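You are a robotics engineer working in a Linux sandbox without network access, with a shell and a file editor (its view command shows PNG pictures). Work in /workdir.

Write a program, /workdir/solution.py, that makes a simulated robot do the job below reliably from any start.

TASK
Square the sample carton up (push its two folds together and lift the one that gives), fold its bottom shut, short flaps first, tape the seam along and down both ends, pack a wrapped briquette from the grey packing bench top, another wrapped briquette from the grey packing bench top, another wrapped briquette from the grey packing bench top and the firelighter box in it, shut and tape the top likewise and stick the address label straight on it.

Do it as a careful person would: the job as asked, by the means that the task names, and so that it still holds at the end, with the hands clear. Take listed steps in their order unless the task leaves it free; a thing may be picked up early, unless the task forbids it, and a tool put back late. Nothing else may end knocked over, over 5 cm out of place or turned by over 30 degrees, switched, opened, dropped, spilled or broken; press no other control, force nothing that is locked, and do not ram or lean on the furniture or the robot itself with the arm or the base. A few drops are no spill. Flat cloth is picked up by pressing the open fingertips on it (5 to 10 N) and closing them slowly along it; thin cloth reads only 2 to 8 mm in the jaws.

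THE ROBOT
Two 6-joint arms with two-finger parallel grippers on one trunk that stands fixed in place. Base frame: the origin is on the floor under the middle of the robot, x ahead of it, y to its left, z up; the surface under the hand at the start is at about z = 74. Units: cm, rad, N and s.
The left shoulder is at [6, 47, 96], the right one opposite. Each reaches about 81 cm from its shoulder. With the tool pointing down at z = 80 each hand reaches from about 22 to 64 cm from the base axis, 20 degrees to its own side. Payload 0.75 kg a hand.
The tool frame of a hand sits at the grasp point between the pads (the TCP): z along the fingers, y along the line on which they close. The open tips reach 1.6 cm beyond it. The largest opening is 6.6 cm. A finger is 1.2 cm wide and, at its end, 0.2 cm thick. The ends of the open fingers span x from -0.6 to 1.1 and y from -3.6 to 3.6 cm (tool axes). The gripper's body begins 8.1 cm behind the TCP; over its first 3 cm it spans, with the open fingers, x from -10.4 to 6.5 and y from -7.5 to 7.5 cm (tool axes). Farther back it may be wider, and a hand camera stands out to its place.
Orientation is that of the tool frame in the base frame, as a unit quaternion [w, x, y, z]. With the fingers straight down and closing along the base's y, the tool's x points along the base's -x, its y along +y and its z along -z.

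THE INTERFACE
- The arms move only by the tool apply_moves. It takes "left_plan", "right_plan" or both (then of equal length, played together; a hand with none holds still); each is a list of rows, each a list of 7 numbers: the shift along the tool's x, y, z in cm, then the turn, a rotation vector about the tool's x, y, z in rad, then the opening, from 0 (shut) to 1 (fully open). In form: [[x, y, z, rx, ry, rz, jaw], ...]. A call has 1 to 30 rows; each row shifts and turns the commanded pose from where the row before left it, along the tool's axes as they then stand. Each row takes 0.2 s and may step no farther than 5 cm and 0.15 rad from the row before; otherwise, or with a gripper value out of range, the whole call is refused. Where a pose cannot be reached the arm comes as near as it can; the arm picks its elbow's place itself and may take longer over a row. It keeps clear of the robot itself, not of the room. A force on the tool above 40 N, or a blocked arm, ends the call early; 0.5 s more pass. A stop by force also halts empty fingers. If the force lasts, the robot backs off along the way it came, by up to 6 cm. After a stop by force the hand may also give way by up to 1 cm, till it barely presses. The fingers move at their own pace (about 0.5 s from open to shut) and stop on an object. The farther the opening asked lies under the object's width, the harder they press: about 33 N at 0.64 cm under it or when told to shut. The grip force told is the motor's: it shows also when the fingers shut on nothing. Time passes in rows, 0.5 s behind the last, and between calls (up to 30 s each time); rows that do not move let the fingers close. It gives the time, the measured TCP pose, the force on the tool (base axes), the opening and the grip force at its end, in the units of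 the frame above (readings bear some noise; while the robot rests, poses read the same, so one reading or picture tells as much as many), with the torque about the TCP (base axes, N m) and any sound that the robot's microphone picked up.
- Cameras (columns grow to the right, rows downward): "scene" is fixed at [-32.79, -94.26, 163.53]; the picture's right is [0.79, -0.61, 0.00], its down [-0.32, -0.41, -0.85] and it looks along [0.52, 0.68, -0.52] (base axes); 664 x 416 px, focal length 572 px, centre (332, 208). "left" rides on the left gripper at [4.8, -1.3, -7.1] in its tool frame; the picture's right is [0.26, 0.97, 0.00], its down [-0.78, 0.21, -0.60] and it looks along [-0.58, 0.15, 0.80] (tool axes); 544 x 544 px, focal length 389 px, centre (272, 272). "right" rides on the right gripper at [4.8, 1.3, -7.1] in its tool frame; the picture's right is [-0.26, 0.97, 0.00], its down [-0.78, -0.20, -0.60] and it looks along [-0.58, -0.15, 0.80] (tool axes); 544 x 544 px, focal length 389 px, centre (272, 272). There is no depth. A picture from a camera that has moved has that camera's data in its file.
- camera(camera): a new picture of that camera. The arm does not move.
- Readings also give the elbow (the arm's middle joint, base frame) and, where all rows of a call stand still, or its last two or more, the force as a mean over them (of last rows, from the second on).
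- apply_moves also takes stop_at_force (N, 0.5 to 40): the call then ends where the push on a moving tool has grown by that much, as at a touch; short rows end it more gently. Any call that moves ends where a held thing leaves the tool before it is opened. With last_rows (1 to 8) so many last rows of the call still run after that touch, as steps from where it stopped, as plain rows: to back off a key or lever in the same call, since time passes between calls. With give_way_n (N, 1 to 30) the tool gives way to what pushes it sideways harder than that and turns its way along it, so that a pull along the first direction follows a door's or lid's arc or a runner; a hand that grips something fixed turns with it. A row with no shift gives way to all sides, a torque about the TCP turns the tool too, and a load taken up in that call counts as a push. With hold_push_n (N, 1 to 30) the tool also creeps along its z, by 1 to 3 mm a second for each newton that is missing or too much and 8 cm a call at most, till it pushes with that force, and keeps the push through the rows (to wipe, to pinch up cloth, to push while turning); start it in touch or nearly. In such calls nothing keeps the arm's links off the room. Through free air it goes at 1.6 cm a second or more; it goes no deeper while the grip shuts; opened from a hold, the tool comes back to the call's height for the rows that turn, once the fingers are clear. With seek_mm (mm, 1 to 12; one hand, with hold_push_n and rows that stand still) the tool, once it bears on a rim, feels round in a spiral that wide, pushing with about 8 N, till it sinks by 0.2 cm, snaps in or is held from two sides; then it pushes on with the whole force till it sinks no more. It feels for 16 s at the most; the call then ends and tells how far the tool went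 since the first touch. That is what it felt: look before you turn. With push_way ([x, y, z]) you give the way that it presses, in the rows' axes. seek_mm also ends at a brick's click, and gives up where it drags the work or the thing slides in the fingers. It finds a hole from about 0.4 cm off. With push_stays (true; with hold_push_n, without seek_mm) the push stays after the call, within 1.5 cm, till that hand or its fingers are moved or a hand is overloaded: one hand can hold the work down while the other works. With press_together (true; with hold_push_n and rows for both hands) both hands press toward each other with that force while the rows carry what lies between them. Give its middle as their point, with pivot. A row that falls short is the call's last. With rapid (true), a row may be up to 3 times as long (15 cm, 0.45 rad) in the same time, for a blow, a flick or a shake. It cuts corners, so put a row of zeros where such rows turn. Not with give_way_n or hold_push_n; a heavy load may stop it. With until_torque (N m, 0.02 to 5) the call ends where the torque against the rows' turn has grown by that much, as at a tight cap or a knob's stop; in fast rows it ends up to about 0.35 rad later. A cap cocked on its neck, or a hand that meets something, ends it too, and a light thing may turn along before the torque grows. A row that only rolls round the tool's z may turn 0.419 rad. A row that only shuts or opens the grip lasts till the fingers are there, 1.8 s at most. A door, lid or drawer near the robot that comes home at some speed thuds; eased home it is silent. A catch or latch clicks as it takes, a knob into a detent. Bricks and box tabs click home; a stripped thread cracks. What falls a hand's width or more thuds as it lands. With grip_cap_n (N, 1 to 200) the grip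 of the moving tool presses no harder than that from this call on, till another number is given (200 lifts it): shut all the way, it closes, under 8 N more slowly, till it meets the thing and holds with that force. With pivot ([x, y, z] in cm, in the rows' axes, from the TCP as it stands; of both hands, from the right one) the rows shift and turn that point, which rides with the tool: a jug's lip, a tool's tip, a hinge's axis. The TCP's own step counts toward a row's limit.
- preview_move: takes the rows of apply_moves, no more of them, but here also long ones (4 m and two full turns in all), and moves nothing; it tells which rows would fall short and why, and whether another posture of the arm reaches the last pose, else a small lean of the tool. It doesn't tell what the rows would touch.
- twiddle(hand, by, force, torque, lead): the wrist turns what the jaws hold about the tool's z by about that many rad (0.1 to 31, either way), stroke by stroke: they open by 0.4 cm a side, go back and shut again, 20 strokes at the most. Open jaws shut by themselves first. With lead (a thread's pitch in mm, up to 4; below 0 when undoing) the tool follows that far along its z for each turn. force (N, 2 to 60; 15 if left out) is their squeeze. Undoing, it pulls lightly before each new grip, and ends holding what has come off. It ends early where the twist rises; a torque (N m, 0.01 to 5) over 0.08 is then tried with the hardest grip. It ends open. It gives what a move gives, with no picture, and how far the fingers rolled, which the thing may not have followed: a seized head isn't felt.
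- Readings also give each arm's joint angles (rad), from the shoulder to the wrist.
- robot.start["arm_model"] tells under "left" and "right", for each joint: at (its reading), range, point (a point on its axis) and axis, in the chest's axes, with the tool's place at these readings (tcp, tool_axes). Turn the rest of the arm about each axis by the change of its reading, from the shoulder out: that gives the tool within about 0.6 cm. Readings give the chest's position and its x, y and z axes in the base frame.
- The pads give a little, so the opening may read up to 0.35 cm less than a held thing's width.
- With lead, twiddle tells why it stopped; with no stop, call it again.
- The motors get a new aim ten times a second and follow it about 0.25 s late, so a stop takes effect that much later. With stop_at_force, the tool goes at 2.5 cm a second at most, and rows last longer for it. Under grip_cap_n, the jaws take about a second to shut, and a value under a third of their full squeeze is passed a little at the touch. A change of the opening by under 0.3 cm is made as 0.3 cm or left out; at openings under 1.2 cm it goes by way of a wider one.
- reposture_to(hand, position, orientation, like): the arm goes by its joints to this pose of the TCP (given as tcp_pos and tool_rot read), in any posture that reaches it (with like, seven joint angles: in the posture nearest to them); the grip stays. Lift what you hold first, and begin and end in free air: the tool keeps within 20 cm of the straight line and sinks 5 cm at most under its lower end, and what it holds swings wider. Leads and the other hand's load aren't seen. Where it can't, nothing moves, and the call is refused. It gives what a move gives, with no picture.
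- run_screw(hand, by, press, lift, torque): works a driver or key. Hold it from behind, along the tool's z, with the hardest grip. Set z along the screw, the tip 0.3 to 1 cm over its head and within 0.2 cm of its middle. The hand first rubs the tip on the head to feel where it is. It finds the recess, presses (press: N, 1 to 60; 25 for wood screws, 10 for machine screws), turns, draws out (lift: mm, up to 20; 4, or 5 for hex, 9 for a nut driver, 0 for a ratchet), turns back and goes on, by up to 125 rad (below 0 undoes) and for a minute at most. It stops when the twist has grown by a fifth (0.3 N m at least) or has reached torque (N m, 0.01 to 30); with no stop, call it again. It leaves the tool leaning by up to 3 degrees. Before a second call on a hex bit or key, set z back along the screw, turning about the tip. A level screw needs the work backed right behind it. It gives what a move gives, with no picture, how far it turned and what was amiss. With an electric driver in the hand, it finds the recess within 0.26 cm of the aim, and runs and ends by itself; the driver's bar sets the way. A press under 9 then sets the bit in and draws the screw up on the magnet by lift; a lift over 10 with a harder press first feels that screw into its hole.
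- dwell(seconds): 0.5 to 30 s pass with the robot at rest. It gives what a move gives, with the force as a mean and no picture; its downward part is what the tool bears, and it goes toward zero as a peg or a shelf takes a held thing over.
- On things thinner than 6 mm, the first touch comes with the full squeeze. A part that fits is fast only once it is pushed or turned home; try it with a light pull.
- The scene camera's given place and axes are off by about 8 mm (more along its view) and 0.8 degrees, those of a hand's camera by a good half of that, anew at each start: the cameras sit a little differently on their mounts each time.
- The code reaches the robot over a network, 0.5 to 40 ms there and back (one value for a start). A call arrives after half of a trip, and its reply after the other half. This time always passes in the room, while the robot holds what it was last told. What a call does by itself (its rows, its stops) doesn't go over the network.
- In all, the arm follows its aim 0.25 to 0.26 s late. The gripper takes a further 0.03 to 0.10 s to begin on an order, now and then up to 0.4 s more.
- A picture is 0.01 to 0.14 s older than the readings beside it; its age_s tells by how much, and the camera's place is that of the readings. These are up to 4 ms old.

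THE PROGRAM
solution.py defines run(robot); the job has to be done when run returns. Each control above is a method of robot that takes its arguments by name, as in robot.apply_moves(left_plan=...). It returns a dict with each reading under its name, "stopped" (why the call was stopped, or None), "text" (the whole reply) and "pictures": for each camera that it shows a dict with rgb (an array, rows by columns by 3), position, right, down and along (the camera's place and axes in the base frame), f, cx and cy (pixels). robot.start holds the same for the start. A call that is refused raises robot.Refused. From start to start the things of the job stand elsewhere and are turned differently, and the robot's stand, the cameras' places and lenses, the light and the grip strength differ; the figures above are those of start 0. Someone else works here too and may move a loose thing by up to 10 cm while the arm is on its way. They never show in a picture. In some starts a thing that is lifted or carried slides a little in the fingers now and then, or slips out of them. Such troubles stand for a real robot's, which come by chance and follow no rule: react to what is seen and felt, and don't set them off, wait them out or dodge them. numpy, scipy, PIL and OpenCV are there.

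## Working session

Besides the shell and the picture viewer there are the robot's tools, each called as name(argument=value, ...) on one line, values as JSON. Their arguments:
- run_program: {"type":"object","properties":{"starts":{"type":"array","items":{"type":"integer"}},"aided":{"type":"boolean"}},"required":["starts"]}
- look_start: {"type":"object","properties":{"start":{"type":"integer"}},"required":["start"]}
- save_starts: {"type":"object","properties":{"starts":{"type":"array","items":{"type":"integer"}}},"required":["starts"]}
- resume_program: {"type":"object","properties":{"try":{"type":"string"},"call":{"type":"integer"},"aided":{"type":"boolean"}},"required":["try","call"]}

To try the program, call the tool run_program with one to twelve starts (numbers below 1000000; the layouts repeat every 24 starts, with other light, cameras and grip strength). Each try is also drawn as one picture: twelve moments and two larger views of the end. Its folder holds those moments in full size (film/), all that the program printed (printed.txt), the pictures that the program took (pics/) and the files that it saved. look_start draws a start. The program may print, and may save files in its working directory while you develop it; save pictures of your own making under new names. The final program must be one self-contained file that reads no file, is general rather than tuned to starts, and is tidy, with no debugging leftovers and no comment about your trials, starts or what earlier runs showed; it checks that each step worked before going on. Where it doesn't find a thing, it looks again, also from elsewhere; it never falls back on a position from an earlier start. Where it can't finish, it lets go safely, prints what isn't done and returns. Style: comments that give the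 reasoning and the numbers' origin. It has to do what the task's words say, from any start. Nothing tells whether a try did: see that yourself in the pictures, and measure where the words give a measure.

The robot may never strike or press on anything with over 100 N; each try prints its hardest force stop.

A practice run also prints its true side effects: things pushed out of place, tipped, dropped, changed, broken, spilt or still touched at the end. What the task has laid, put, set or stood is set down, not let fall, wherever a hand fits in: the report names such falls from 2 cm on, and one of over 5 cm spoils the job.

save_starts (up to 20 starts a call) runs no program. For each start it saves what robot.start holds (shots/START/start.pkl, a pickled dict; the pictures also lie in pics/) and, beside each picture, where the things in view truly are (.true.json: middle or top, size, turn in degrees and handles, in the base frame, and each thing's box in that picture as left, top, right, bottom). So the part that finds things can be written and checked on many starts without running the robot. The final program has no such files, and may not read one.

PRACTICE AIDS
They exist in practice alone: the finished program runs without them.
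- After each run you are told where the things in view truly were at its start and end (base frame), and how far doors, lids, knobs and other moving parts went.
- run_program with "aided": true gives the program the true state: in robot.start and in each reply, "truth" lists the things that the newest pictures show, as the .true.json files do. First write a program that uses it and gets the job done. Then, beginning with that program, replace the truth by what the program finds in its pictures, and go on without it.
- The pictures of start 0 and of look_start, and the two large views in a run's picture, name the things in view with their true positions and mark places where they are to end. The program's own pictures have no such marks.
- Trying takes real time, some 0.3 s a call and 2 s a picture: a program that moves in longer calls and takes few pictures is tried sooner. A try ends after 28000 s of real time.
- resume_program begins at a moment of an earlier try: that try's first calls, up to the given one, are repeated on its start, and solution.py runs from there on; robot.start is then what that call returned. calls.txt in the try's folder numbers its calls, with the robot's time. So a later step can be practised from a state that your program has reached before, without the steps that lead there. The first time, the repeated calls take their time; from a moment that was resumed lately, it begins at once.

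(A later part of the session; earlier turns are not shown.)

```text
truly, at the start (base frame, cm): wrapped briquette middle [27.0, -18.9, 75.9], turned 2.0 degrees; sample carton inside top [30.0, 21.5, 81.8], turned -90.0 degrees; wrapped briquette middle [27.0, -26.3, 75.9], turned 4.0 degrees; wrapped briquette middle [27.0, -11.5, 75.9], turned 0.0 degrees; firelighter box middle [46.0, -27.4, 75.5], turned 174.0 degrees; address label middle [44.5, -14.5, 81.5], turned -90.0 degrees; label feeder middle [47.1, -14.5, 77.7], turned -90.0 degrees; sample carton back wall middle [34.5, 6.5, 75.1], turned to 178.0 degrees (shut 90.0, open 0.0); sample carton back bottom flap middle [25.6, 6.5, 75.1], turned to 0.0 degrees (shut 90.0, open 0.0); sample carton right wall middle [34.5, 3.0, 74.4], turned to 2.0 degrees (shut 90.0, open 0.0); sample carton back top flap middle [43.4, 6.5, 75.1], turned to 0.0 degrees (shut 90.0, open 0.0); sample carton right bottom flap middle [26.0, 3.0, 74.4], turned to -0.0 degrees (shut 90.0, open 0.0); sample carton right top flap middle [43.0, 3.0, 74.4], turned to -0.0 degrees (shut 90.0, open 0.0); sample carton left wall middle [34.5, 25.0, 74.8], turned to 2.0 degrees (shut 90.0, open 0.0); sample carton front bottom flap middle [25.6, 21.5, 74.2], turned to 0.0 degrees (shut 90.0, open 0.0); sample carton front top flap middle [43.4, 21.5, 74.2], turned to 0.0 degrees (shut 90.0, open 0.0)
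truly, at the end (base frame, cm): sample carton middle [44.1, 17.3, 79.2], turned -115.0 degrees; address label middle [34.5, 21.7, 84.5], turned -25.0 degrees; sample carton left top flap middle [40.1, 27.1, 83.9], turned to 89.9 degrees (shut 90.0, open 0.0); sample carton back top flap middle [33.5, 21.9, 84.3], turned to 90.1 degrees (shut 90.0, open 0.0); sample carton left wall middle [41.7, 30.6, 79.2], turned to 89.4 degrees (shut 90.0, open 0.0); sample carton front top flap middle [40.6, 18.8, 84.3], turned to 90.2 degrees (shut 90.0, open 0.0); red tape gun middle [36.2, 46.8, 76.9], turned 11.0 degrees; sample carton back wall middle [30.0, 23.5, 79.2], turned to 90.6 degrees (shut 90.0, open 0.0); sample carton right top flap middle [33.9, 13.7, 83.9], turned to 89.9 degrees (shut 90.0, open 0.0); grate middle [39.0, -58.2, 74.8], turned 0.0 degrees; narrow clay tile middle [51.9, -60.5, 79.0], turned -90.0 degrees; sample carton right wall middle [32.4, 10.2, 79.2], turned to 89.4 degrees (shut 90.0, open 0.0); narrow clay tile middle [55.3, -60.5, 79.0], turned -90.0 degrees; label feeder middle [47.1, -14.5, 77.7], turned -90.0 degrees
truly, parts that move: sample carton back wall turns from 90 (shut) to 0 (open) degrees: 178 at the start, 45 to 178 on the way, 90.6 at the end; sample carton back bottom flap turns from 90 (shut) to 0 (open) degrees: 0 at the start, -1.5 to 90.5 on the way, 90 at the end; sample carton right wall turns from 90 (shut) to 0 (open) degrees: 2 at the start, 2 to 135 on the way, 89.4 at the end; sample carton back top flap turns from 90 (shut) to 0 (open) degrees: 0 at the start, -2.1 to 90.3 on the way, 90.1 at the end; sample carton right bottom flap turns from 90 (shut) to 0 (open) degrees: -0 at the start, -0 to 172 on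 the way, 89.7 at the end; sample carton right top flap turns from 90 (shut) to 0 (open) degrees: -0 at the start, -0 to 139.8 on the way, 89.9 at the end; sample carton left wall turns from 90 (shut) to 0 (open) degrees: 2 at the start, 2 to 135 on the way, 89.4 at the end; sample carton front bottom flap turns from 90 (shut) to 0 (open) degrees: 0 at the start, -1.5 to 90.5 on the way, 90 at the end

start 211: the program ran to its end; ended at 2186 s after 1155 calls; force stops 0; side effects: order gun is still touched; picture: runs/105_start211/film.png
truly, at the start (base frame, cm): wrapped briquette middle [27.8, -6.9, 75.9], turned 3.0 degrees; sample carton inside top [33.1, 23.3, 81.8], turned -109.0 degrees; wrapped briquette middle [25.9, -18.3, 75.9], turned -12.0 degrees; wrapped briquette middle [38.5, -25.7, 75.9], turned 114.0 degrees; firelighter box middle [52.7, -22.5, 75.5], turned 28.0 degrees; address label middle [45.6, -9.7, 81.5], turned -72.0 degrees; label feeder middle [48.1, -8.9, 77.7], turned -72.0 degrees; sample carton right top flap middle [39.2, 1.6, 74.4], turned to -0.0 degrees (shut 90.0, open 0.0); sample carton back bottom flap middle [23.9, 10.6, 75.1], turned to 0.0 degrees (shut 90.0, open 0.0); sample carton right wall middle [31.2, 4.3, 74.4], turned to 2.0 degrees (shut 90.0, open 0.0); sample carton back wall middle [32.3, 7.7, 75.1], turned to 178.0 degrees (shut 90.0, open 0.0); sample carton back top flap middle [40.7, 4.8, 75.1], turned to 0.0 degrees (shut 90.0, open 0.0); sample carton front bottom flap middle [28.9, 24.8, 74.2], turned to 0.0 degrees (shut 90.0, open 0.0); sample carton left bottom flap middle [30.4, 27.9, 74.8], turned to 0.0 degrees (shut 90.0, open 0.0); sample carton left wall middle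 [38.4, 25.2, 74.8], turned to 2.0 degrees (shut 90.0, open 0.0); sample carton front top flap middle [45.7, 18.9, 74.2], turned to 0.0 degrees (shut 90.0, open 0.0)
truly, at the end (base frame, cm): sample carton middle [42.5, 17.7, 79.2], turned -116.0 degrees; wrapped briquette middle [36.6, 23.2, 76.2], turned -26.0 degrees; wrapped briquette middle [39.4, 27.9, 76.6], turned -30.0 degrees; firelighter box middle [34.4, 18.6, 76.1], turned -27.0 degrees; address label middle [45.6, -9.7, 81.5], turned -72.0 degrees; red tape gun middle [32.5, 48.4, 83.0], turned -6.0 degrees; sample carton back top flap middle [31.4, 23.0, 86.7], turned to 52.2 degrees (shut 90.0, open 0.0); sample carton left top flap middle [38.8, 27.7, 84.1], turned to 87.2 degrees (shut 90.0, open 0.0); sample carton front top flap middle [39.8, 19.0, 86.6], turned to 52.4 degrees (shut 90.0, open 0.0); sample carton left wall middle [40.4, 31.1, 79.2], turned to 89.8 degrees (shut 90.0, open 0.0); sample carton back wall middle [28.6, 24.4, 79.3], turned to 90.2 degrees (shut 90.0, open 0.0); sample carton right top flap middle [32.4, 14.4, 84.1], turned to 87.2 degrees (shut 90.0, open 0.0); sample carton left bottom flap middle [38.8, 27.7, 74.6], turned to 89.7 degrees (shut 90.0, open 0.0); grate middle [39.0, -53.2, 74.8], turned 0.0 degrees; narrow clay tile middle [51.9, -55.5, 79.0], turned -90.0 degrees; narrow clay tile middle [55.3, -55.5, 79.0], turned -90.0 degrees
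truly, parts that move: sample carton right top flap turns from 90 (shut) to 0 (open) degrees: -0 at the start, -0.9 to 138.7 on the way, 87.2 at the end; sample carton back bottom flap turns from 90 (shut) to 0 (open) degrees: 0 at the start, -1.5 to 90.6 on the way, 89.9 at the end; sample carton right wall turns from 90 (shut) to 0 (open) degrees: 2 at the start, 2 to 135 on the way, 89.8 at the end; sample carton back wall turns from 90 (shut) to 0 (open) degrees: 178 at the start, 45 to 178 on the way, 90.2 at the end; sample carton back top flap turns from 90 (shut) to 0 (open) degrees: 0 at the start, -2 to 90 on the way, 52.2 at the end; sample carton front bottom flap turns from 90 (shut) to 0 (open) degrees: 0 at the start, -1.5 to 90.5 on the way, 89.9 at the end; sample carton left bottom flap turns from 90 (shut) to 0 (open) degrees: 0 at the start, 0 to 172 on the way, 89.7 at the end; sample carton left wall turns from 90 (shut) to 0 (open) degrees: 2 at the start, 2 to 135 on the way, 89.8 at the end

start 213: the program ran to its end; ended at 1759 s after 788 calls; force stops 0; side effects: none; picture: runs/105_start213/film.png
truly, at the start (base frame, cm): sample carton middle [38.3, 44.7, 74.2], turned -95.0 degrees; wrapped briquette middle [34.2, 14.8, 75.9], turned 20.0 degrees; sample carton inside top [33.8, 45.1, 81.8], turned -95.0 degrees; wrapped briquette middle [39.9, 5.9, 75.9], turned -11.0 degrees; wrapped briquette middle [40.5, -14.0, 75.9], turned -13.0 degrees; firelighter box middle [48.7, -3.4, 75.5], turned -15.0 degrees; address label middle [57.1, 12.7, 81.5], turned -100.0 degrees; ash pan middle [49.7, -48.0, 75.8], turned -90.0 degrees; sample carton back wall middle [37.1, 29.8, 75.1], turned to 178.0 degrees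 (shut 90.0, open 0.0); sample carton back bottom flap middle [28.2, 30.5, 75.1], turned to 0.0 degrees (shut 90.0, open 0.0); stove frame middle [60.3, -66.0, 81.5], turned -90.0 degrees; sample carton front bottom flap middle [29.4, 45.4, 74.2], turned to 0.0 degrees (shut 90.0, open 0.0); sample carton left wall middle [38.5, 48.2, 74.8], turned to 2.0 degrees (shut 90.0, open 0.0); sample carton left bottom flap middle [30.1, 48.9, 74.8], turned to 0.0 degrees (shut 90.0, open 0.0); sample carton back top flap middle [45.9, 29.1, 75.1], turned to 0.0 degrees (shut 90.0, open 0.0); sample carton front top flap middle [47.1, 44.0, 74.2], turned to 0.0 degrees (shut 90.0, open 0.0)
truly, at the end (base frame, cm): address label middle [33.0, 28.1, 84.5], turned 158.0 degrees; sample carton left top flap middle [38.5, 33.7, 83.9], turned to 89.9 degrees (shut 90.0, open 0.0); sample carton back top flap middle [32.1, 28.3, 84.3], turned to 90.2 degrees (shut 90.0, open 0.0); sample carton front top flap middle [39.3, 25.5, 84.3], turned to 90.2 degrees (shut 90.0, open 0.0); sample carton left wall middle [39.9, 37.3, 79.2], turned to 89.4 degrees (shut 90.0, open 0.0); sample carton back wall middle [28.6, 29.8, 79.2], turned to 90.6 degrees (shut 90.0, open 0.0); sample carton right top flap middle [32.9, 20.1, 83.9], turned to 89.9 degrees (shut 90.0, open 0.0); grate middle [49.0, -33.2, 74.8], turned 0.0 degrees; ash pan middle [49.7, -48.0, 75.8], turned -90.0 degrees; narrow clay tile middle [61.9, -35.5, 79.0], turned -90.0 degrees
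truly, parts that move: sample carton back wall turns from 90 (shut) to 0 (open) degrees: 178 at the start, 45 to 178 on the way, 90.6 at the end; sample carton back bottom flap turns from 90 (shut) to 0 (open) degrees: 0 at the start, -0.9 to 90.7 on the way, 90 at the end; sample carton front bottom flap turns from 90 (shut) to 0 (open) degrees: 0 at the start, -1.5 to 90.7 on the way, 90 at the end; sample carton left wall turns from 90 (shut) to 0 (open) degrees: 2 at the start, 2 to 135 on the way, 89.4 at the end; sample carton left bottom flap turns from 90 (shut) to 0 (open) degrees: 0 at the start, 0 to 172 on the way, 89.7 at the end; sample carton back top flap turns from 90 (shut) to 0 (open) degrees: 0 at the start, -2.3 to 90.3 on the way, 90.2 at the end; sample carton front top flap turns from 90 (shut) to 0 (open) degrees: 0 at the start, -77.6 to 90.3 on the way, 90.2 at the end; sample carton left top flap turns from 90 (shut) to 0 (open) degrees: 0 at the start, 0 to 136.7 on the way, 89.9 at the end
```

```bash
cd /workdir && ./tr 105 | cut -c1-260 | head -120
```

```text
## start192
  !! #289  < tape stand recover put follow begin travel play>
tape the bottom: stopped in row 18 (left hand): the held thing left the tool; the commanded pose is now the measured one.
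  !! #314  < tape take_gun pick_gun pick go go play>
tape the bottom: stopped in row 9 (left hand): the held thing left the tool; the commanded pose is now the measured one.
  !! #371  < return_gun put follow begin travel play>
put the tape gun back: stopped in row 18 (left hand): the held thing left the tool; the commanded pose is now the measured one.
  NO ROOM roll it [3, -1, (1, 1), 0]  l/21: joint2 r0 -6.0; bench r15 s12 0.4; room r11 s25 -5.3;
  NO ROOM roll it [3, -1, (0.5, 0.5), 0]  l/13: joint2 r1 -6.0; room r3 s12 -4.9;
  NO ROOM roll it [3, -1, (0.5, 0.5), 4]  l/13: joint5 r9 0.9; room r3 s12 -4.0;
  NO ROOM roll it [3, -1, (1, 1), 0]  l/19: room r3 s7 -2.6;
  !! #380  < return_gun see_gun roll_gun>
put the tape gun back: the fallen tape gun is out of reach.
  NO ROOM roll it [3, -1, (0.5, 0.5), 0]  l/13: joint2 r1 -6.0; room r3 s12 -5.0;
  NO ROOM roll it [3, -1, (1, 1), 0]  l/19: room r3 s7 -2.7;
  !! #388  < return_gun see_gun roll_gun>
  !! #396  < return_gun see_gun roll_gun>
  NO ROOM lift it [(20, -40, 40), (0, -40, 40)]  l/38: r/38: wrist 0.7; robot r14 s12 -0.7;
  !! #706  < tack take_gun pick_gun see_gun roll_gun>
tack the top shut: the fallen tape gun is out of reach.
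  !! #720  < tack take_gun pick_gun see_gun roll_gun>
  !! #734  < tack take_gun pick_gun see_gun roll_gun>
  !! #748  < tack take_gun pick_gun see_gun roll_gun>
GAVE UP
  !! #756  < return_gun see_gun roll_gun>
gun: the fallen tape gun is out of reach.
  !! #764  < return_gun see_gun roll_gun>
  !! #772  < return_gun see_gun roll_gun>
  !! #780  < return_gun see_gun roll_gun>
END 786 1703.4
## start198
  !! #320  < open_top stand carry go go play>
turn the carton over and open its top: stopped in row 7 (right hand): the force on the tool passed its limit at 44 N (the readings are from after the stop); the commanded
  !! #687  < return_gun put follow begin travel play>
put the tape gun back: stopped in row 11 (left hand): the held thing left the tool; the commanded pose is now the measured one.
  !! #765  < return_gun see_gun see see seek>
put the tape gun back: the tape gun is not to be seen.
  !! #835  < return_gun see_gun see see seek>
  !! #905  < return_gun see_gun see see seek>
  #934 LABEL [-0.6 3.2 0.3]
  #949 LABEL [-0.4 3.2 0.0]
  !! #1018  < return_gun see_gun see see seek>
gun: the tape gun is not to be seen.
  !! #1088  < return_gun see_gun see see seek>
  !! #1158  < return_gun see_gun see see seek>
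  !! #1228  < return_gun see_gun see see seek>
END 1234 2392.7
## start201
  #725 LABEL [-0.3 3.7 0.2]
  #739 LABEL [-0.2 3.7 0.2]
END 746 1756.8
## start204
  #749 LABEL [-0.2 2.8 1.1]
  #764 LABEL [-0.0 2.7 0.8]
END 771 1770.4
## start205
  !! #466  < pack shift pick go go play>
pack the firelighter box: stopped in row 7 (right hand): the force on the tool passed its limit at 51 N (the readings are from after the stop); the commanded pose is now 
  #714 LABEL [-0.4 2.9 0.1]
  #729 LABEL [-0.4 2.9 0.1]
END 736 1716.5
## start206
  #789 LABEL [-0.2 3.1 0.1]
  #809 LABEL [-0.2 3.1 0.2]
END 816 1835.8
## start207
  #694 LABEL [-0.4 3.2 0.5]
  #708 LABEL [-0.1 3.2 0.2]
END 715 1683.3
## start208
  !! #697  < label lay_label go go play call call _answer>
stick the label on: the controller broke the call off; the robot may have moved.
  #708 LABEL [-0.3 2.8 -3.6]
  #711 LABEL [-0.3 2.8 -3.6]
  #725 LABEL [-0.3 2.8 -3.6]
END 732 1721.5
## start209
  !! #153  < fold_short>
fold the bottom's short flaps: a short flap has stayed up.
  !! #182  < fold_short>
  !! #211  < fold_short>
  !! #240  < fold_short>
GAVE UP
  !! #255  < return_gun put follow begin travel play>
gun: stopped in row 26 (left hand): the held thing left the tool; the commanded pose is now the measured one.
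END 288 614.5
## start210
  !! #282  < return_gun put follow begin travel play>
put the tape gun back: stopped in row 7 (left hand): the held thing left the tool; the commanded pose is now the measured one.
  NO ROOM grasp the tape gun [8]  l/4: carton r2 s19 -1.3;
  #753 LABEL [-0.1 2.9 -0.1]
  #768 LABEL [-0.0 2.9 -0.3]
END 775 1748.0
## start211
  !! #669  < tack take_gun>
tack the top shut: the tape gun has turned in the fingers.
  !! #681  < tack take_gun check_hold>
tack the top shut: the tape gun is not in the hand.
  !! #786  < tack take_gun pick_gun see_gun see see seek>
tack the top shut: the tape gun is not to be seen.
  !! #869  < tack take_gun pick_gun see_gun see see seek>
GAVE UP
  !! #939  < return_gun see_gun see see seek>
gun: the tape gun is not to be seen.
  !! #1009  < return_gun see_gun see see seek>
  !! #1079  < return_gun see_gun see see seek>
  !! #1149  < return_gun see_gun see see seek>
END 1155 2186.0
## start213
  !! #205  < fold_long>
fold the bottom's long flaps: a long flap has not folded.
  !! #751  < label lay_label go go play call call _answer>
stick the label on: the controller broke the call off; the robot may have moved.
  #763 LABEL [0.2 2.9 0.2]
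  #766 LABEL [0.2 2.9 0.1]
  #780 LABEL [0.3 2.9 0.0]
END 787 1758.9
```

```bash
cd /workdir && cat tmp/f1 tmp/f2 | grep -E "####|trouble|FAIL|recover" | paste -sd' ' | sed 's/####/\n/g' | grep -E "trouble|FAIL" | cut -c1-300; wc -l src2/*.py
```

```text
 seed 59 layout 9   trouble tape the bottom : there is no room to hold the carton   trouble tape the bottom : there is no room to hold the carton   trouble tape the bottom : there is no room to hold the carton   trouble tape the bottom : there is no room to hold the carton   trouble tape the bottom 
 seed 69 layout 21   trouble stick the label on : there is no room to take the label 
 seed 70 layout 22   trouble tape the top : there is no room to hold the carton   trouble tape the top : there is no room to hold the carton   trouble tape the top : there is no room to hold the carton   trouble tape the top : there is no room to hold the carton 
 seed 74 layout 9   trouble tape the bottom : there is no room to hold the carton   trouble tape the bottom : there is no room to hold the carton 
 seed 95 layout 22   trouble tape the bottom : there is no room to hold the carton   trouble tape the bottom : there is no room to hold the carton   trouble tape the bottom : there is no room to hold the carton   trouble tape the bottom : there is no room to hold the carton   trouble tape the bottom
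 seed 144 layout 21   trouble stick the label on : there is no room to push the carton aside   trouble stick the label on : there is no room to push the carton aside 
 seed 149 layout 9   trouble tape the top : there is no room to hold the carton   trouble tape the top : there is no room to hold the carton 
 seed 159 layout 9   trouble tape the bottom : there is no room to hold the carton   trouble tape the bottom : there is no room to hold the carton   trouble tape the bottom : there is no room to hold the carton 
 seed 164 layout 15   trouble tape the top : there is no room to hold the carton   trouble tape the top : there is no room to hold the carton 
 seed 174 layout 9   trouble tape the bottom : there is no room to hold the carton   trouble tape the top : there is no room to hold the carton   trouble tape the top : there is no room to hold the carton   trouble tape the top : there is no room to hold the carton   trouble tape the top : there is 
 seed 184 layout 9   trouble tape the bottom : there is no room to hold the carton 
 seed 199 layout 9   trouble tape the bottom : there is no room to hold the carton   trouble tape the bottom : there is no room to hold the carton   trouble tape the bottom : there is no room to hold the carton 
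 seed 200 layout 0   trouble stick the label on : there is no room to push the carton aside   trouble stick the label on : there is no room to push the carton aside 
 seed 214 layout 15   trouble tape the top : there is no room to hold the carton   trouble tape the top : there is no room to hold the carton 
 seed 224 layout 9   trouble tape the top : there is no room to hold the carton 
 seed 234 layout 9   trouble tape the bottom : there is no room to hold the carton   trouble tape the bottom : there is no room to hold the carton   trouble tape the bottom : there is no room to hold the carton   trouble tape the bottom : there is no room to hold the carton   trouble tape the bottom
   143 src2/a_geom.py
   180 src2/b_arm.py
   327 src2/c_bot.py
    72 src2/d_things.py
   210 src2/e_view.py
   276 src2/f_find.py
   160 src2/g_look.py
   215 src2/h_ways.py
   148 src2/i_hand.py
   774 src2/j_job.py
    71 src2/z_dev.py
  2576 total
```

```bash
cd /workdir && cat src2/j_job.py | head -420
```

```text
# ----------------------------------------------------------------------------------------------
# The job, step by step. Each step begins from what is seen, so that it can be tried again.
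# ----------------------------------------------------------------------------------------------

def apart(a, b):
    """How far two poses of the carton are apart: the shift plus the swing of its ends."""
    return norm((a.p - b.p)[:2]) + 15 * norm(a.x - b.x)


def turns(start, goal):
    return norm(goal.x - start.x) > .05


def sliding(start, goal, count=9):
    """Poses along the carton's straight way over the bench."""
    turn = bearing(goal.x) - bearing(start.x)
    return [Pose(start.p + t * (goal.p - start.p), about(Z, t * turn) @ start.R)
            for t in np.linspace(0, 1, count)]


ATTEMPTS = 5
SQUARING_LEANS = [(12,), (20,), (28,), (40,)]  # the flatter, the farther the right hand reaches


class Job(Handler):
    """The steps. Each raises Trouble if it cannot be done, or if its check fails."""

    def __init__(self, robot):
        super().__init__(robot)
        self.squaring_place = None
        self.spot = None  # where the carton stands to be folded, taped and packed
        self.gun_home = None
        self.packed = []
        self.label_taken = False
        self.laying = None  # while a hand has the label: that hand, and its two ways

    # -- making room

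    def standing(self, up, spot=None):
        """The carton's pose at the work spot. Bottom up, it stands on its open top flaps."""
        spot = spot or self.spot
        return Pose(spot.p + (LID if up == TOP else LONG_HINGE + FLAP) * Z, axes(up * Z, x=spot.x))

    def choose_spot(self):
        """The work spot. At its best the seam points at the right shoulder, since that arm is stiff
        only lengthwise."""
        best, fixed = flat((37, 19), 63), self.boxes("carton", "robot", *GOODS)
        swing = vec(*product(range(-12, 13, 2), range(-14, 15, 2), (3, 7)))

        def worth(spot):
            plate = (spot @ (-28, 4.5, 0))[0] - PLATE  # where the gun's roll comes at the near end
            reach = [most - norm((spot.p - self.arms[hand].shoulder)[:2])  # for folding the flaps
                     for hand, most in zip(HANDS, (44.5, 78.5))]
            room = min(plate, *reach, box_distance(spot @ swing, fixed).min(), 3)
            return room - .02 * apart(spot, best)

        self.spot = max((flat((x, y), degrees) for x in range(max(34, int(self.front) + 10), 42)
                         for y in range(10, 29) for degrees in range(63, 73, 3)), key=worth)

    def flat_room(self, poses):
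        """The room round the flat carton at each pose. It passes under the robot's plate."""
        points = vec(*product(np.linspace(-18.5, 18.5, 11), [0], np.linspace(-12.7, 12.7, 9)))
        return box_distance(np.array([pose @ points for pose in poses]),
                            self.boxes("carton", "robot", *GOODS)).min(1)

    def slides(self, start, goal):
        """Whether the flat carton keeps 0.8 cm to all things on its way, or what it has now."""
        room = self.flat_room(sliding(start, goal))
        return room.min() > min(room[0] - .1, .8)

    def squaring_room(self, pose, beat):
        """The room to square the carton at a pose, not worked out in full if under `beat`."""
        carton = self.carton.at(pose)
        room = box_distance(carton.skewed(90).points(), self.boxes("carton", *GOODS)).min() - .7
        if room > beat:
            most, how = self.roomiest(SQUARING_LEANS, partial(squaring_ways, carton), 1,
                                      beat, touch=("bench",), ignore=("carton", *GOODS))
            room = min(room, most, 0 if how == SQUARING_LEANS[-1] else 9)  # that is a last resort
        return room

    def squaring_route(self):
        """Poses from where the flat carton lies to the nearest place where it can be squared."""
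        now = self.carton.pose
        # From these bearings both hands can take it on from there.
        bearings = [b for b in (bearing(now.x), 67, 74, 81, 88) if 58 < b < 98]
        room = self.squaring_room(now, -1) if bearing(now.x) in bearings else -1
        most, best = (room + .9, [now]) if room > -.4 else (-.3, None)
        places = [flat_carton(*place).pose for place in product(
            range(max(33, int(self.front) + 9), 40), range(11, 35), bearings)]
        # Before it is turned it may be slid off what is in its way, into the right hand's reach.
        vias = [Pose((x, y, now.p[2]), now.R) for x in range(29, 45, 3) for y in range(14, 41, 3)]
        vias = [via for via in [now] + vias
                if norm((via @ (-15, 0, -10) - self.arms["right"].shoulder)[:2]) < 69]
        for place in sorted(places, key=lambda place: apart(place, now)):
            if most >= 1.3:
                break
            if self.flat_room([place])[0] < .8 or (room := self.squaring_room(place, most)) <= most:
                continue
            for via in sorted(vias if turns(now, place) else [now],
                              key=lambda via: 2 * apart(via, now) + apart(via, place)):
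                if self.slides(via, place) and self.slides(now, via):
                    most = room + .2
                    best = [now, place] if apart(via, now) < 1.5 else [now, via, place]
                    break
        return best

    def clear(self, keep_out):
        """Move the goods out of the given boxes."""
        for name in sorted(GOODS, key=lambda name: self.things[name].p[1]):
            spheres = KINDS[name].spheres
            if (box_distance(self.things[name] @ spheres[:, :3], keep_out) < spheres[:, 3]).any():
                self.see(name, self.nearer_hand(name))
                self.shift(name, self.places(name, self.things[name].p, keep_out))

    def drag(self, goal):
        """Slide the flat carton under the fingertips, as far as they get in one go.

        Turning it takes both hands, far apart.
        """
        now = self.carton.pose

        def way(hand, along, across, degrees, roll):
            spot = along * self.arms[hand].side, .9, across
            points = [pose @ spot for pose in sliding(now, goal, 5)]
            how = bearing(points[2] - self.arms[hand].shoulder), degrees, roll
            pull = 3 * unit(points[-1] - points[0])  # against the bench's friction
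            first, last, press = points[0], points[-1], -8 * Z
            return [poke(first + 4 * Z, *how), poke(first, *how), poke(first, *how, press),
                    *[poke(p, *how, pull + press) for p in points],
                    poke(last, *how, press), poke(last, *how), poke(last + 4 * Z, *how)]

        def options(*alongs):
            return product(alongs, (0, -5, 5, -10, 10), (10, 25, 40), (0, 90, -90))

        try:
            if turns(now, goal):
                hows = self.choose_pair("turn the carton", options(15), way, .7,
                                        poke=("carton", "bench"))
                ways = {hand: way(hand, *hows[hand]) for hand in HANDS}
            else:
                ways = self.plan("slide the carton", options(0, 5),
                                 lambda *how: {"left": way("left", *how)}, .7,
                                 poke=("carton", "bench"))
        except Trouble:
            if apart(now, goal) < 5:
                raise
            return self.drag(sliding(now, goal)[5])
        self.begin(ways)
        self.note_carton(*map(self.carton.at, sliding(goal, now, 4)))
        self.go(step=.7, **{hand: way[1:-3] for hand, way in ways.items()})
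        # The soft arms stop short; aiming beyond by as much again brings them there.
        ends = {}
        for hand, way in ways.items():
            beyond = way[-4].pose + np.clip(self.lag(hand), -1, 1) * vec(1.5, 1.5, 0)
            ends[hand] = [Aim(beyond, 0, way[-4].push[:3])] * 3 + way[-3:]
        self.go(step=.7, **ends)

    def make_room(self):
        """Set the goods aside and slide the flat carton, till there is room to square it."""
        self.gun_home = self.gun_home or self.things["tape gun"]
        self.choose_spot()
        for _ in range(6):
            self.see_carton()
            route = self.squaring_route()
            if not route and norm(self.things["tape gun"].p - self.gun_home.p) < 4:
                self.pick_gun(aside=8)  # it goes back to its own place after its first use
                self.put("left", self.held["left"][2])
                route = self.squaring_route()
            if not route:
                raise Trouble("there is no place to square the carton")
            swept = sum(map(sliding, route, route[1:]), route)
            self.clear([block(pose, (-20, -1, -14), (20, 9, 14)) for pose in swept]
                       + [block(route[-1], (-24, -1, -6), (28, 9, 6)),  # for the squaring hands
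                          block(self.spot, (-14, -15, 0), (14, 15, 9)),
                          block(self.spot, (-19, -5, 0), (19, 5, 9)),  # for the hands' cameras
                          block(self.gun_home, (-9, -9, -3), (25, 11, 3))])
            if len(route) == 1:
                self.squaring_place = route[0]
                return
            self.drag(route[1])
        raise Trouble("the flat carton does not slide to its place")

    # -- the carton

    def square(self):
        """Open the flat carton into a tube. Within 10 degrees, its flaps square it fully."""
        self.see_carton()
        if 50 < self.carton.skew < 80 and apart(self.carton.pose, self.squaring_place) > 4:
            # It has sprung out of the hands, and is open enough to be lifted back.
            self.carry(self.squaring_place + (self.carton.pose.p - self.squaring_place.p) * Z)
        if self.carton.skew < 80:
            before = self.carton
            ways = self.plan("square the carton", SQUARING_LEANS, partial(squaring_ways, before),
                             1, -.6, touch=("bench",), ignore=("carton",))
            self.begin(ways)
            self.note_carton(*[before.skewed(skew) for skew in (88, 60, 30, 2)])
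            # Three seconds at the stop let the creases set.
            self.go(step=.8, rest=15, **{hand: way[1:-5] for hand, way in ways.items()})
            self.go(step=.8, **{hand: way[-5:] for hand, way in ways.items()})
            self.see_carton()
        if self.carton.skew < 80:
            raise Trouble("the carton does not stay square")

    def carry(self, goal):
        """Lift the carton between both hands, and set it down in another pose."""
        carton, up = self.carton, round(goal.z[2])
        if carton.up == up:
            degrees = 0
            askews = (0, 30, -30, 55, -55) if up else (45, -45, 30, -30, 20, -20, 0)
            options = [(90 * up - 90 + askew, slope, slope) for askew in askews
                       for slope in (30, 20, 45 if up else 50)]
        elif carton.up:
            degrees = -180
            options = product((20, 0, 45, -20, 32, 10, 60), (-40, -25, -50), (40, 28, 50, 18))
        else:  # fingertips that stand askew to the creases keep the open tube from racking
            degrees = 90
            askews = vec(45, 30, -30, 0, -45, -60) - 90 * round(carton.pose.y[2])
            options = product(askews, (35, 20, 50), (20, 5, -20))
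        options = list(options)
        for higher in (0, 4):  # higher up, the grippers clear the robot's plate
            way = partial(turning_way, carton, goal, degrees, higher)
            with contextlib.suppress(Trouble):
                hows = self.choose_pair("lift it", options, way, need=-.5, ignore=("carton",))
                break
        else:
            raise Trouble("there is no room to lift the carton")
        ways = {hand: way(hand, *hows[hand]) for hand in HANDS}
        self.begin(ways)
        toppled = [carton.at(Pose(self.spot.p + (WIDTH / 2 + BOARD) * Z, goal.R @ about(X, roll)))
                   for roll in (90, -90) if degrees and up == TOP]
        self.note_carton(carton.at(goal), carton, *toppled)
        self.go(step=1, **{hand: way[1:] for hand, way in ways.items()})
        self.see_carton()

    def stand(self, up):
        """See that the carton stands at the work spot with this end up."""
        self.see_carton()
        if self.carton.up != up or apart(self.carton.pose, self.spot) > 3:
            self.recover()
            if up == TOP and self.carton.pose.y[2] > .5:  # it fell halfway through its turn
                self.stand(BOTTOM)
            self.carry(self.standing(up))
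        if self.carton.up != up or apart(self.carton.pose, self.spot) > 5:
            raise Trouble("the carton does not stand where it was set")

    def bend(self, flaps, degrees):
        """Note the angle that some upper flaps should now have."""
        carton = copy.deepcopy(self.carton)
        carton.flaps[carton.up][list(flaps)] = degrees
        self.note_carton(carton)

    def fold_short(self, end):
        """Fold the short flaps in and crease them.

        If they spring back to under 79 degrees, their sides bar the long flaps. To stay that far
        in they need a bend to 135 degrees, held for a while, or a sharper one.
        """
        def way(hand, *how):
            return short_flap_way(self.carton, 1 if hand == "left" else 3, *how)

        self.stand(end)
        options = product((125, 117, 109, 102), (135, -135, 110, -110))
        hows = self.choose_pair("fold the short flaps", options, way, 1, -1, ignore=("carton",))
        self.follow({hand: way(hand, *hows[hand]) for hand in HANDS}, step=.7)
        self.bend((1, 3), 54)
        self.see_carton()
        if min(self.carton.flaps[end][1::2]) < 30:
            raise Trouble("a short flap has stayed up")
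        for i in (1, 3):
            self.crease(i)

    def crease(self, i):
        # The empty carton's flaps are pinched right against their walls. Over the goods they dip
        # only so far, and are held there instead.
        empty = self.carton.up == BOTTOM
        stages = [(.5, 7, OPEN), (.5, 3.5, OPEN), (1.5, 1.5, OPEN)]
        stages += ([(1.5, -3.8, OPEN), (.8, -3.8, 3), (.15, -3.8, 0)] if empty else
                   [(1.5, -2, OPEN), (-.2, -3.7, OPEN)])
        ways = self.plan("crease a flap", [(1,), (-1,)],
                         lambda way_round: {"left": crease_way(self.carton, i, way_round, stages)},
                         need=-.5, ignore=("carton",))
        self.follow(ways, step=.7, rest=4)
        for seconds in (1,) if empty else (20, 20):
            self.wait(seconds)
        self.go(step=.7, left=ways["left"][-2:0:-1] + ways["left"][1::-1])
        self.bend([i], 84)

    def long_flaps(self):
        """The numbers of the long flaps: the one toward the robot, then the far one."""
        return (2, 0) if self.carton.pose.y @ self.carton.lid.y > 0 else (0, 2)

    def backing(self, i):
        """The right hand's way that sets its fingertips against a long wall."""
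        wall, lid = self.carton.flap(self.carton.up, i, 0), self.carton.lid

        def ways(along, depth, turn, degrees, roll):
            toward = bearing(lid.x) + turn * np.sign(wall.y @ lid.y)
            return {"right": [poke(wall @ (0, -.8 - out, -depth) + along * lid.x,
                                   toward, degrees, roll, force * wall.y)
                              for out, force in ((1.8, 0), (0, .1))]}

        options = product((-5.5, -7.5, -9.3), (2, 1), (35, 50, 25, 15), (55, 70, 45, 35), (90, -90))
        return self.plan("back the carton", options, ways, .1, -1, poke=("carton",))["right"]

    def holding_down(self, i):
        """The right hand's way that presses the carton on the bench by an upright long flap."""
        return self.plan("hold the carton down", product((42, 47, 52, 58), (5.8, 6.3), (0, 180)),
                         lambda *how: {"right": pinch_way(self.carton, i, *how)},
                         .5, -1, touch=("carton",))["right"]

    def swing_long(self, i, goal, seconds, steady):
        """The left hand swings a long flap to `goal` degrees; the right goes the way `steady`.

        The crease takes 6 to 9 N, under which the arms give way by centimetres. So the force is
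        sent along with each aim, and corrected by how far the hand lags.
        """
        carton, way, across = self.carton, np.sign(goal), self.carton.lid.y

        def ways(*how):
            return {"left": hook_way(carton, i, goal, *how), "right": steady[-1]}

        options = product((0, 20, -20, 35, -35, 50, -50), (0, 180))
        how = self.choose("fold a long flap", options, ways, .7, -1.5, touch=("carton",))
        whole = hook_way(carton, i, goal, *how)
        self.follow({"right": steady}, step=.7)
        self.follow({"left": whole[:3]})
        self.bend([i], .58 * goal)
        aim, extra, more, done, first = whole[2], np.zeros(3), 0, 0, carton.flaps[carton.up][i]
        count = math.ceil(abs(goal - first) / 8)
        for _ in range(2 * count + 4):
            done += norm(self.lag("left")) < 1.1
            if done > count + 1:
                self.wait(seconds)
                break
            extra += self.needed_force("left", 15) - aim.push[:3]
            degrees = np.interp(done, (0, count), (first, goal))
            aim = hook(carton, i, way, degrees, *how, min(4 * done, 7))
            aim.push[:3] += extra
            # Held down, the carton gets most of the counterforce from the bench.
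            more = np.clip(more + .7 * self.lag("right") @ across, -4, 4)
            counter = (more - (.9 if way > 0 else .3) * aim.push[:3] @ across) * across
            self.go(step=.7, left=aim, right=Aim(steady[-1].pose, 0, steady[-1].push[:3] + counter))
        self.go(step=.7, left=whole[-1], right=steady[-1])
        self.go(step=.7, right=steady[::-1])

    def fold_long(self, end):
        """Held flat for 25 s, a long flap springs back only to 52 degrees. From 45 degrees on, one
        open hand can press both down."""
        self.stand(end)
        near, far = self.long_flaps()
        for i, steady in ((far, self.holding_down), (near, self.backing)):
            if self.carton.flaps[end][i] < 44:
                self.swing_long(i, 92, 25, steady(2 - i))
                self.see_carton()
            if self.carton.flaps[end][i] < 44:
                raise Trouble("a long flap has not folded")

    def open_top(self):
        """The gripper fits into the carton only with its mount out over a long wall."""
        self.stand(TOP)
        far = self.long_flaps()[1]
        self.swing_long(far, -75, 3, self.holding_down(2 - far))
        self.see_carton()
        if self.carton.flaps[TOP][far] > -28:
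            raise Trouble("the far flap has not opened out")

    # -- taping

    def hold_seam(self):
        """Press both long flaps down with the right hand's open fingers, at the seam's near end."""
        lid = self.carton.lid

        def ways(degrees):
            R = lean(lid.x, degrees)
            stages = (9, OPEN, 0), (3, OPEN, 5), (0, 4.6, 10), (0, 4.6, 17)
            return {"right": [Aim(placed(R, HEEL, lid @ (-8, 0, up)), gap, -force * Z)
                              for up, gap, force in stages]}

        self.follow(self.plan("hold the flaps", [(48,), (52,)], ways, ignore=("carton",)), step=.7)
        self.bend((0, 2), 90)
        if norm(self.lag("right")) > 2:
            raise Trouble("the flaps do not go down")

    def hold_side(self):
        """Press the carton on the bench beside the gun's lane, lest the roller push it away."""
        lid = self.carton.lid

        def ways(along, turn, degrees, roll):
            toward = bearing(lid.x) + turn
            return {"right": [poke(lid @ (along, -6.2, up), toward, degrees, roll, -force * Z)
                              for up, force in ((3.5, 0), (.5, 0), (.5, 19))]}

        options = product((-4, -6, -8), (55, 45, 38, 32), (40, 50, 57), (0, 25, -25))
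        with self.keeping_out(block(lid, (-24, -3.5, -6), (20, 3.5, 32))):
            chosen = self.plan("hold the carton", options, ways, .6, -1, touch=("carton",))
        self.follow(chosen, step=.7)

    def gun_hold(self, pose):
        """The hold on the gun, off by the few degrees that keep the wrist's roll from its ends."""
        turn, = self.choose("grasp the tape gun", [(0,), (4,), (-4,), (8,), (-8,)],
                            lambda turn: {"left": grasp_way(pose, twisted(GUN_HOLD, turn))},
                            .8, ignore=("tape gun",), touch=("bench",))
        return twisted(GUN_HOLD, turn)

    def roll_gun(self, gun):
        """Draw the fallen gun toward its place, with a quarter turn toward its proper side.

        From its wrong side it has to be stood right on its edge, with the handle raised to make
        room for the gripper. From an edge it tips over by itself after some 30 degrees. Where only
        a slanting hand reaches it, it is just drawn nearer.
        """
        home, flipped = self.gun_home, gun.z[2] < -.5
        across = heading(bearing(gun.p - self.arms["left"].shoulder) - 90)
        turn = (bearing(home.x) - bearing(gun.x) + 180) % 360 - 180

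        def ways(degrees, slant, along, way_round, part, aside):
            R = about(across, slant) @ lean(way_round * heading(bearing(gun.x)), 0)
            hold = Aim(gun.inv() @ Pose(gun @ (along, 0, 0) + .7 * Z, R), 5)
```

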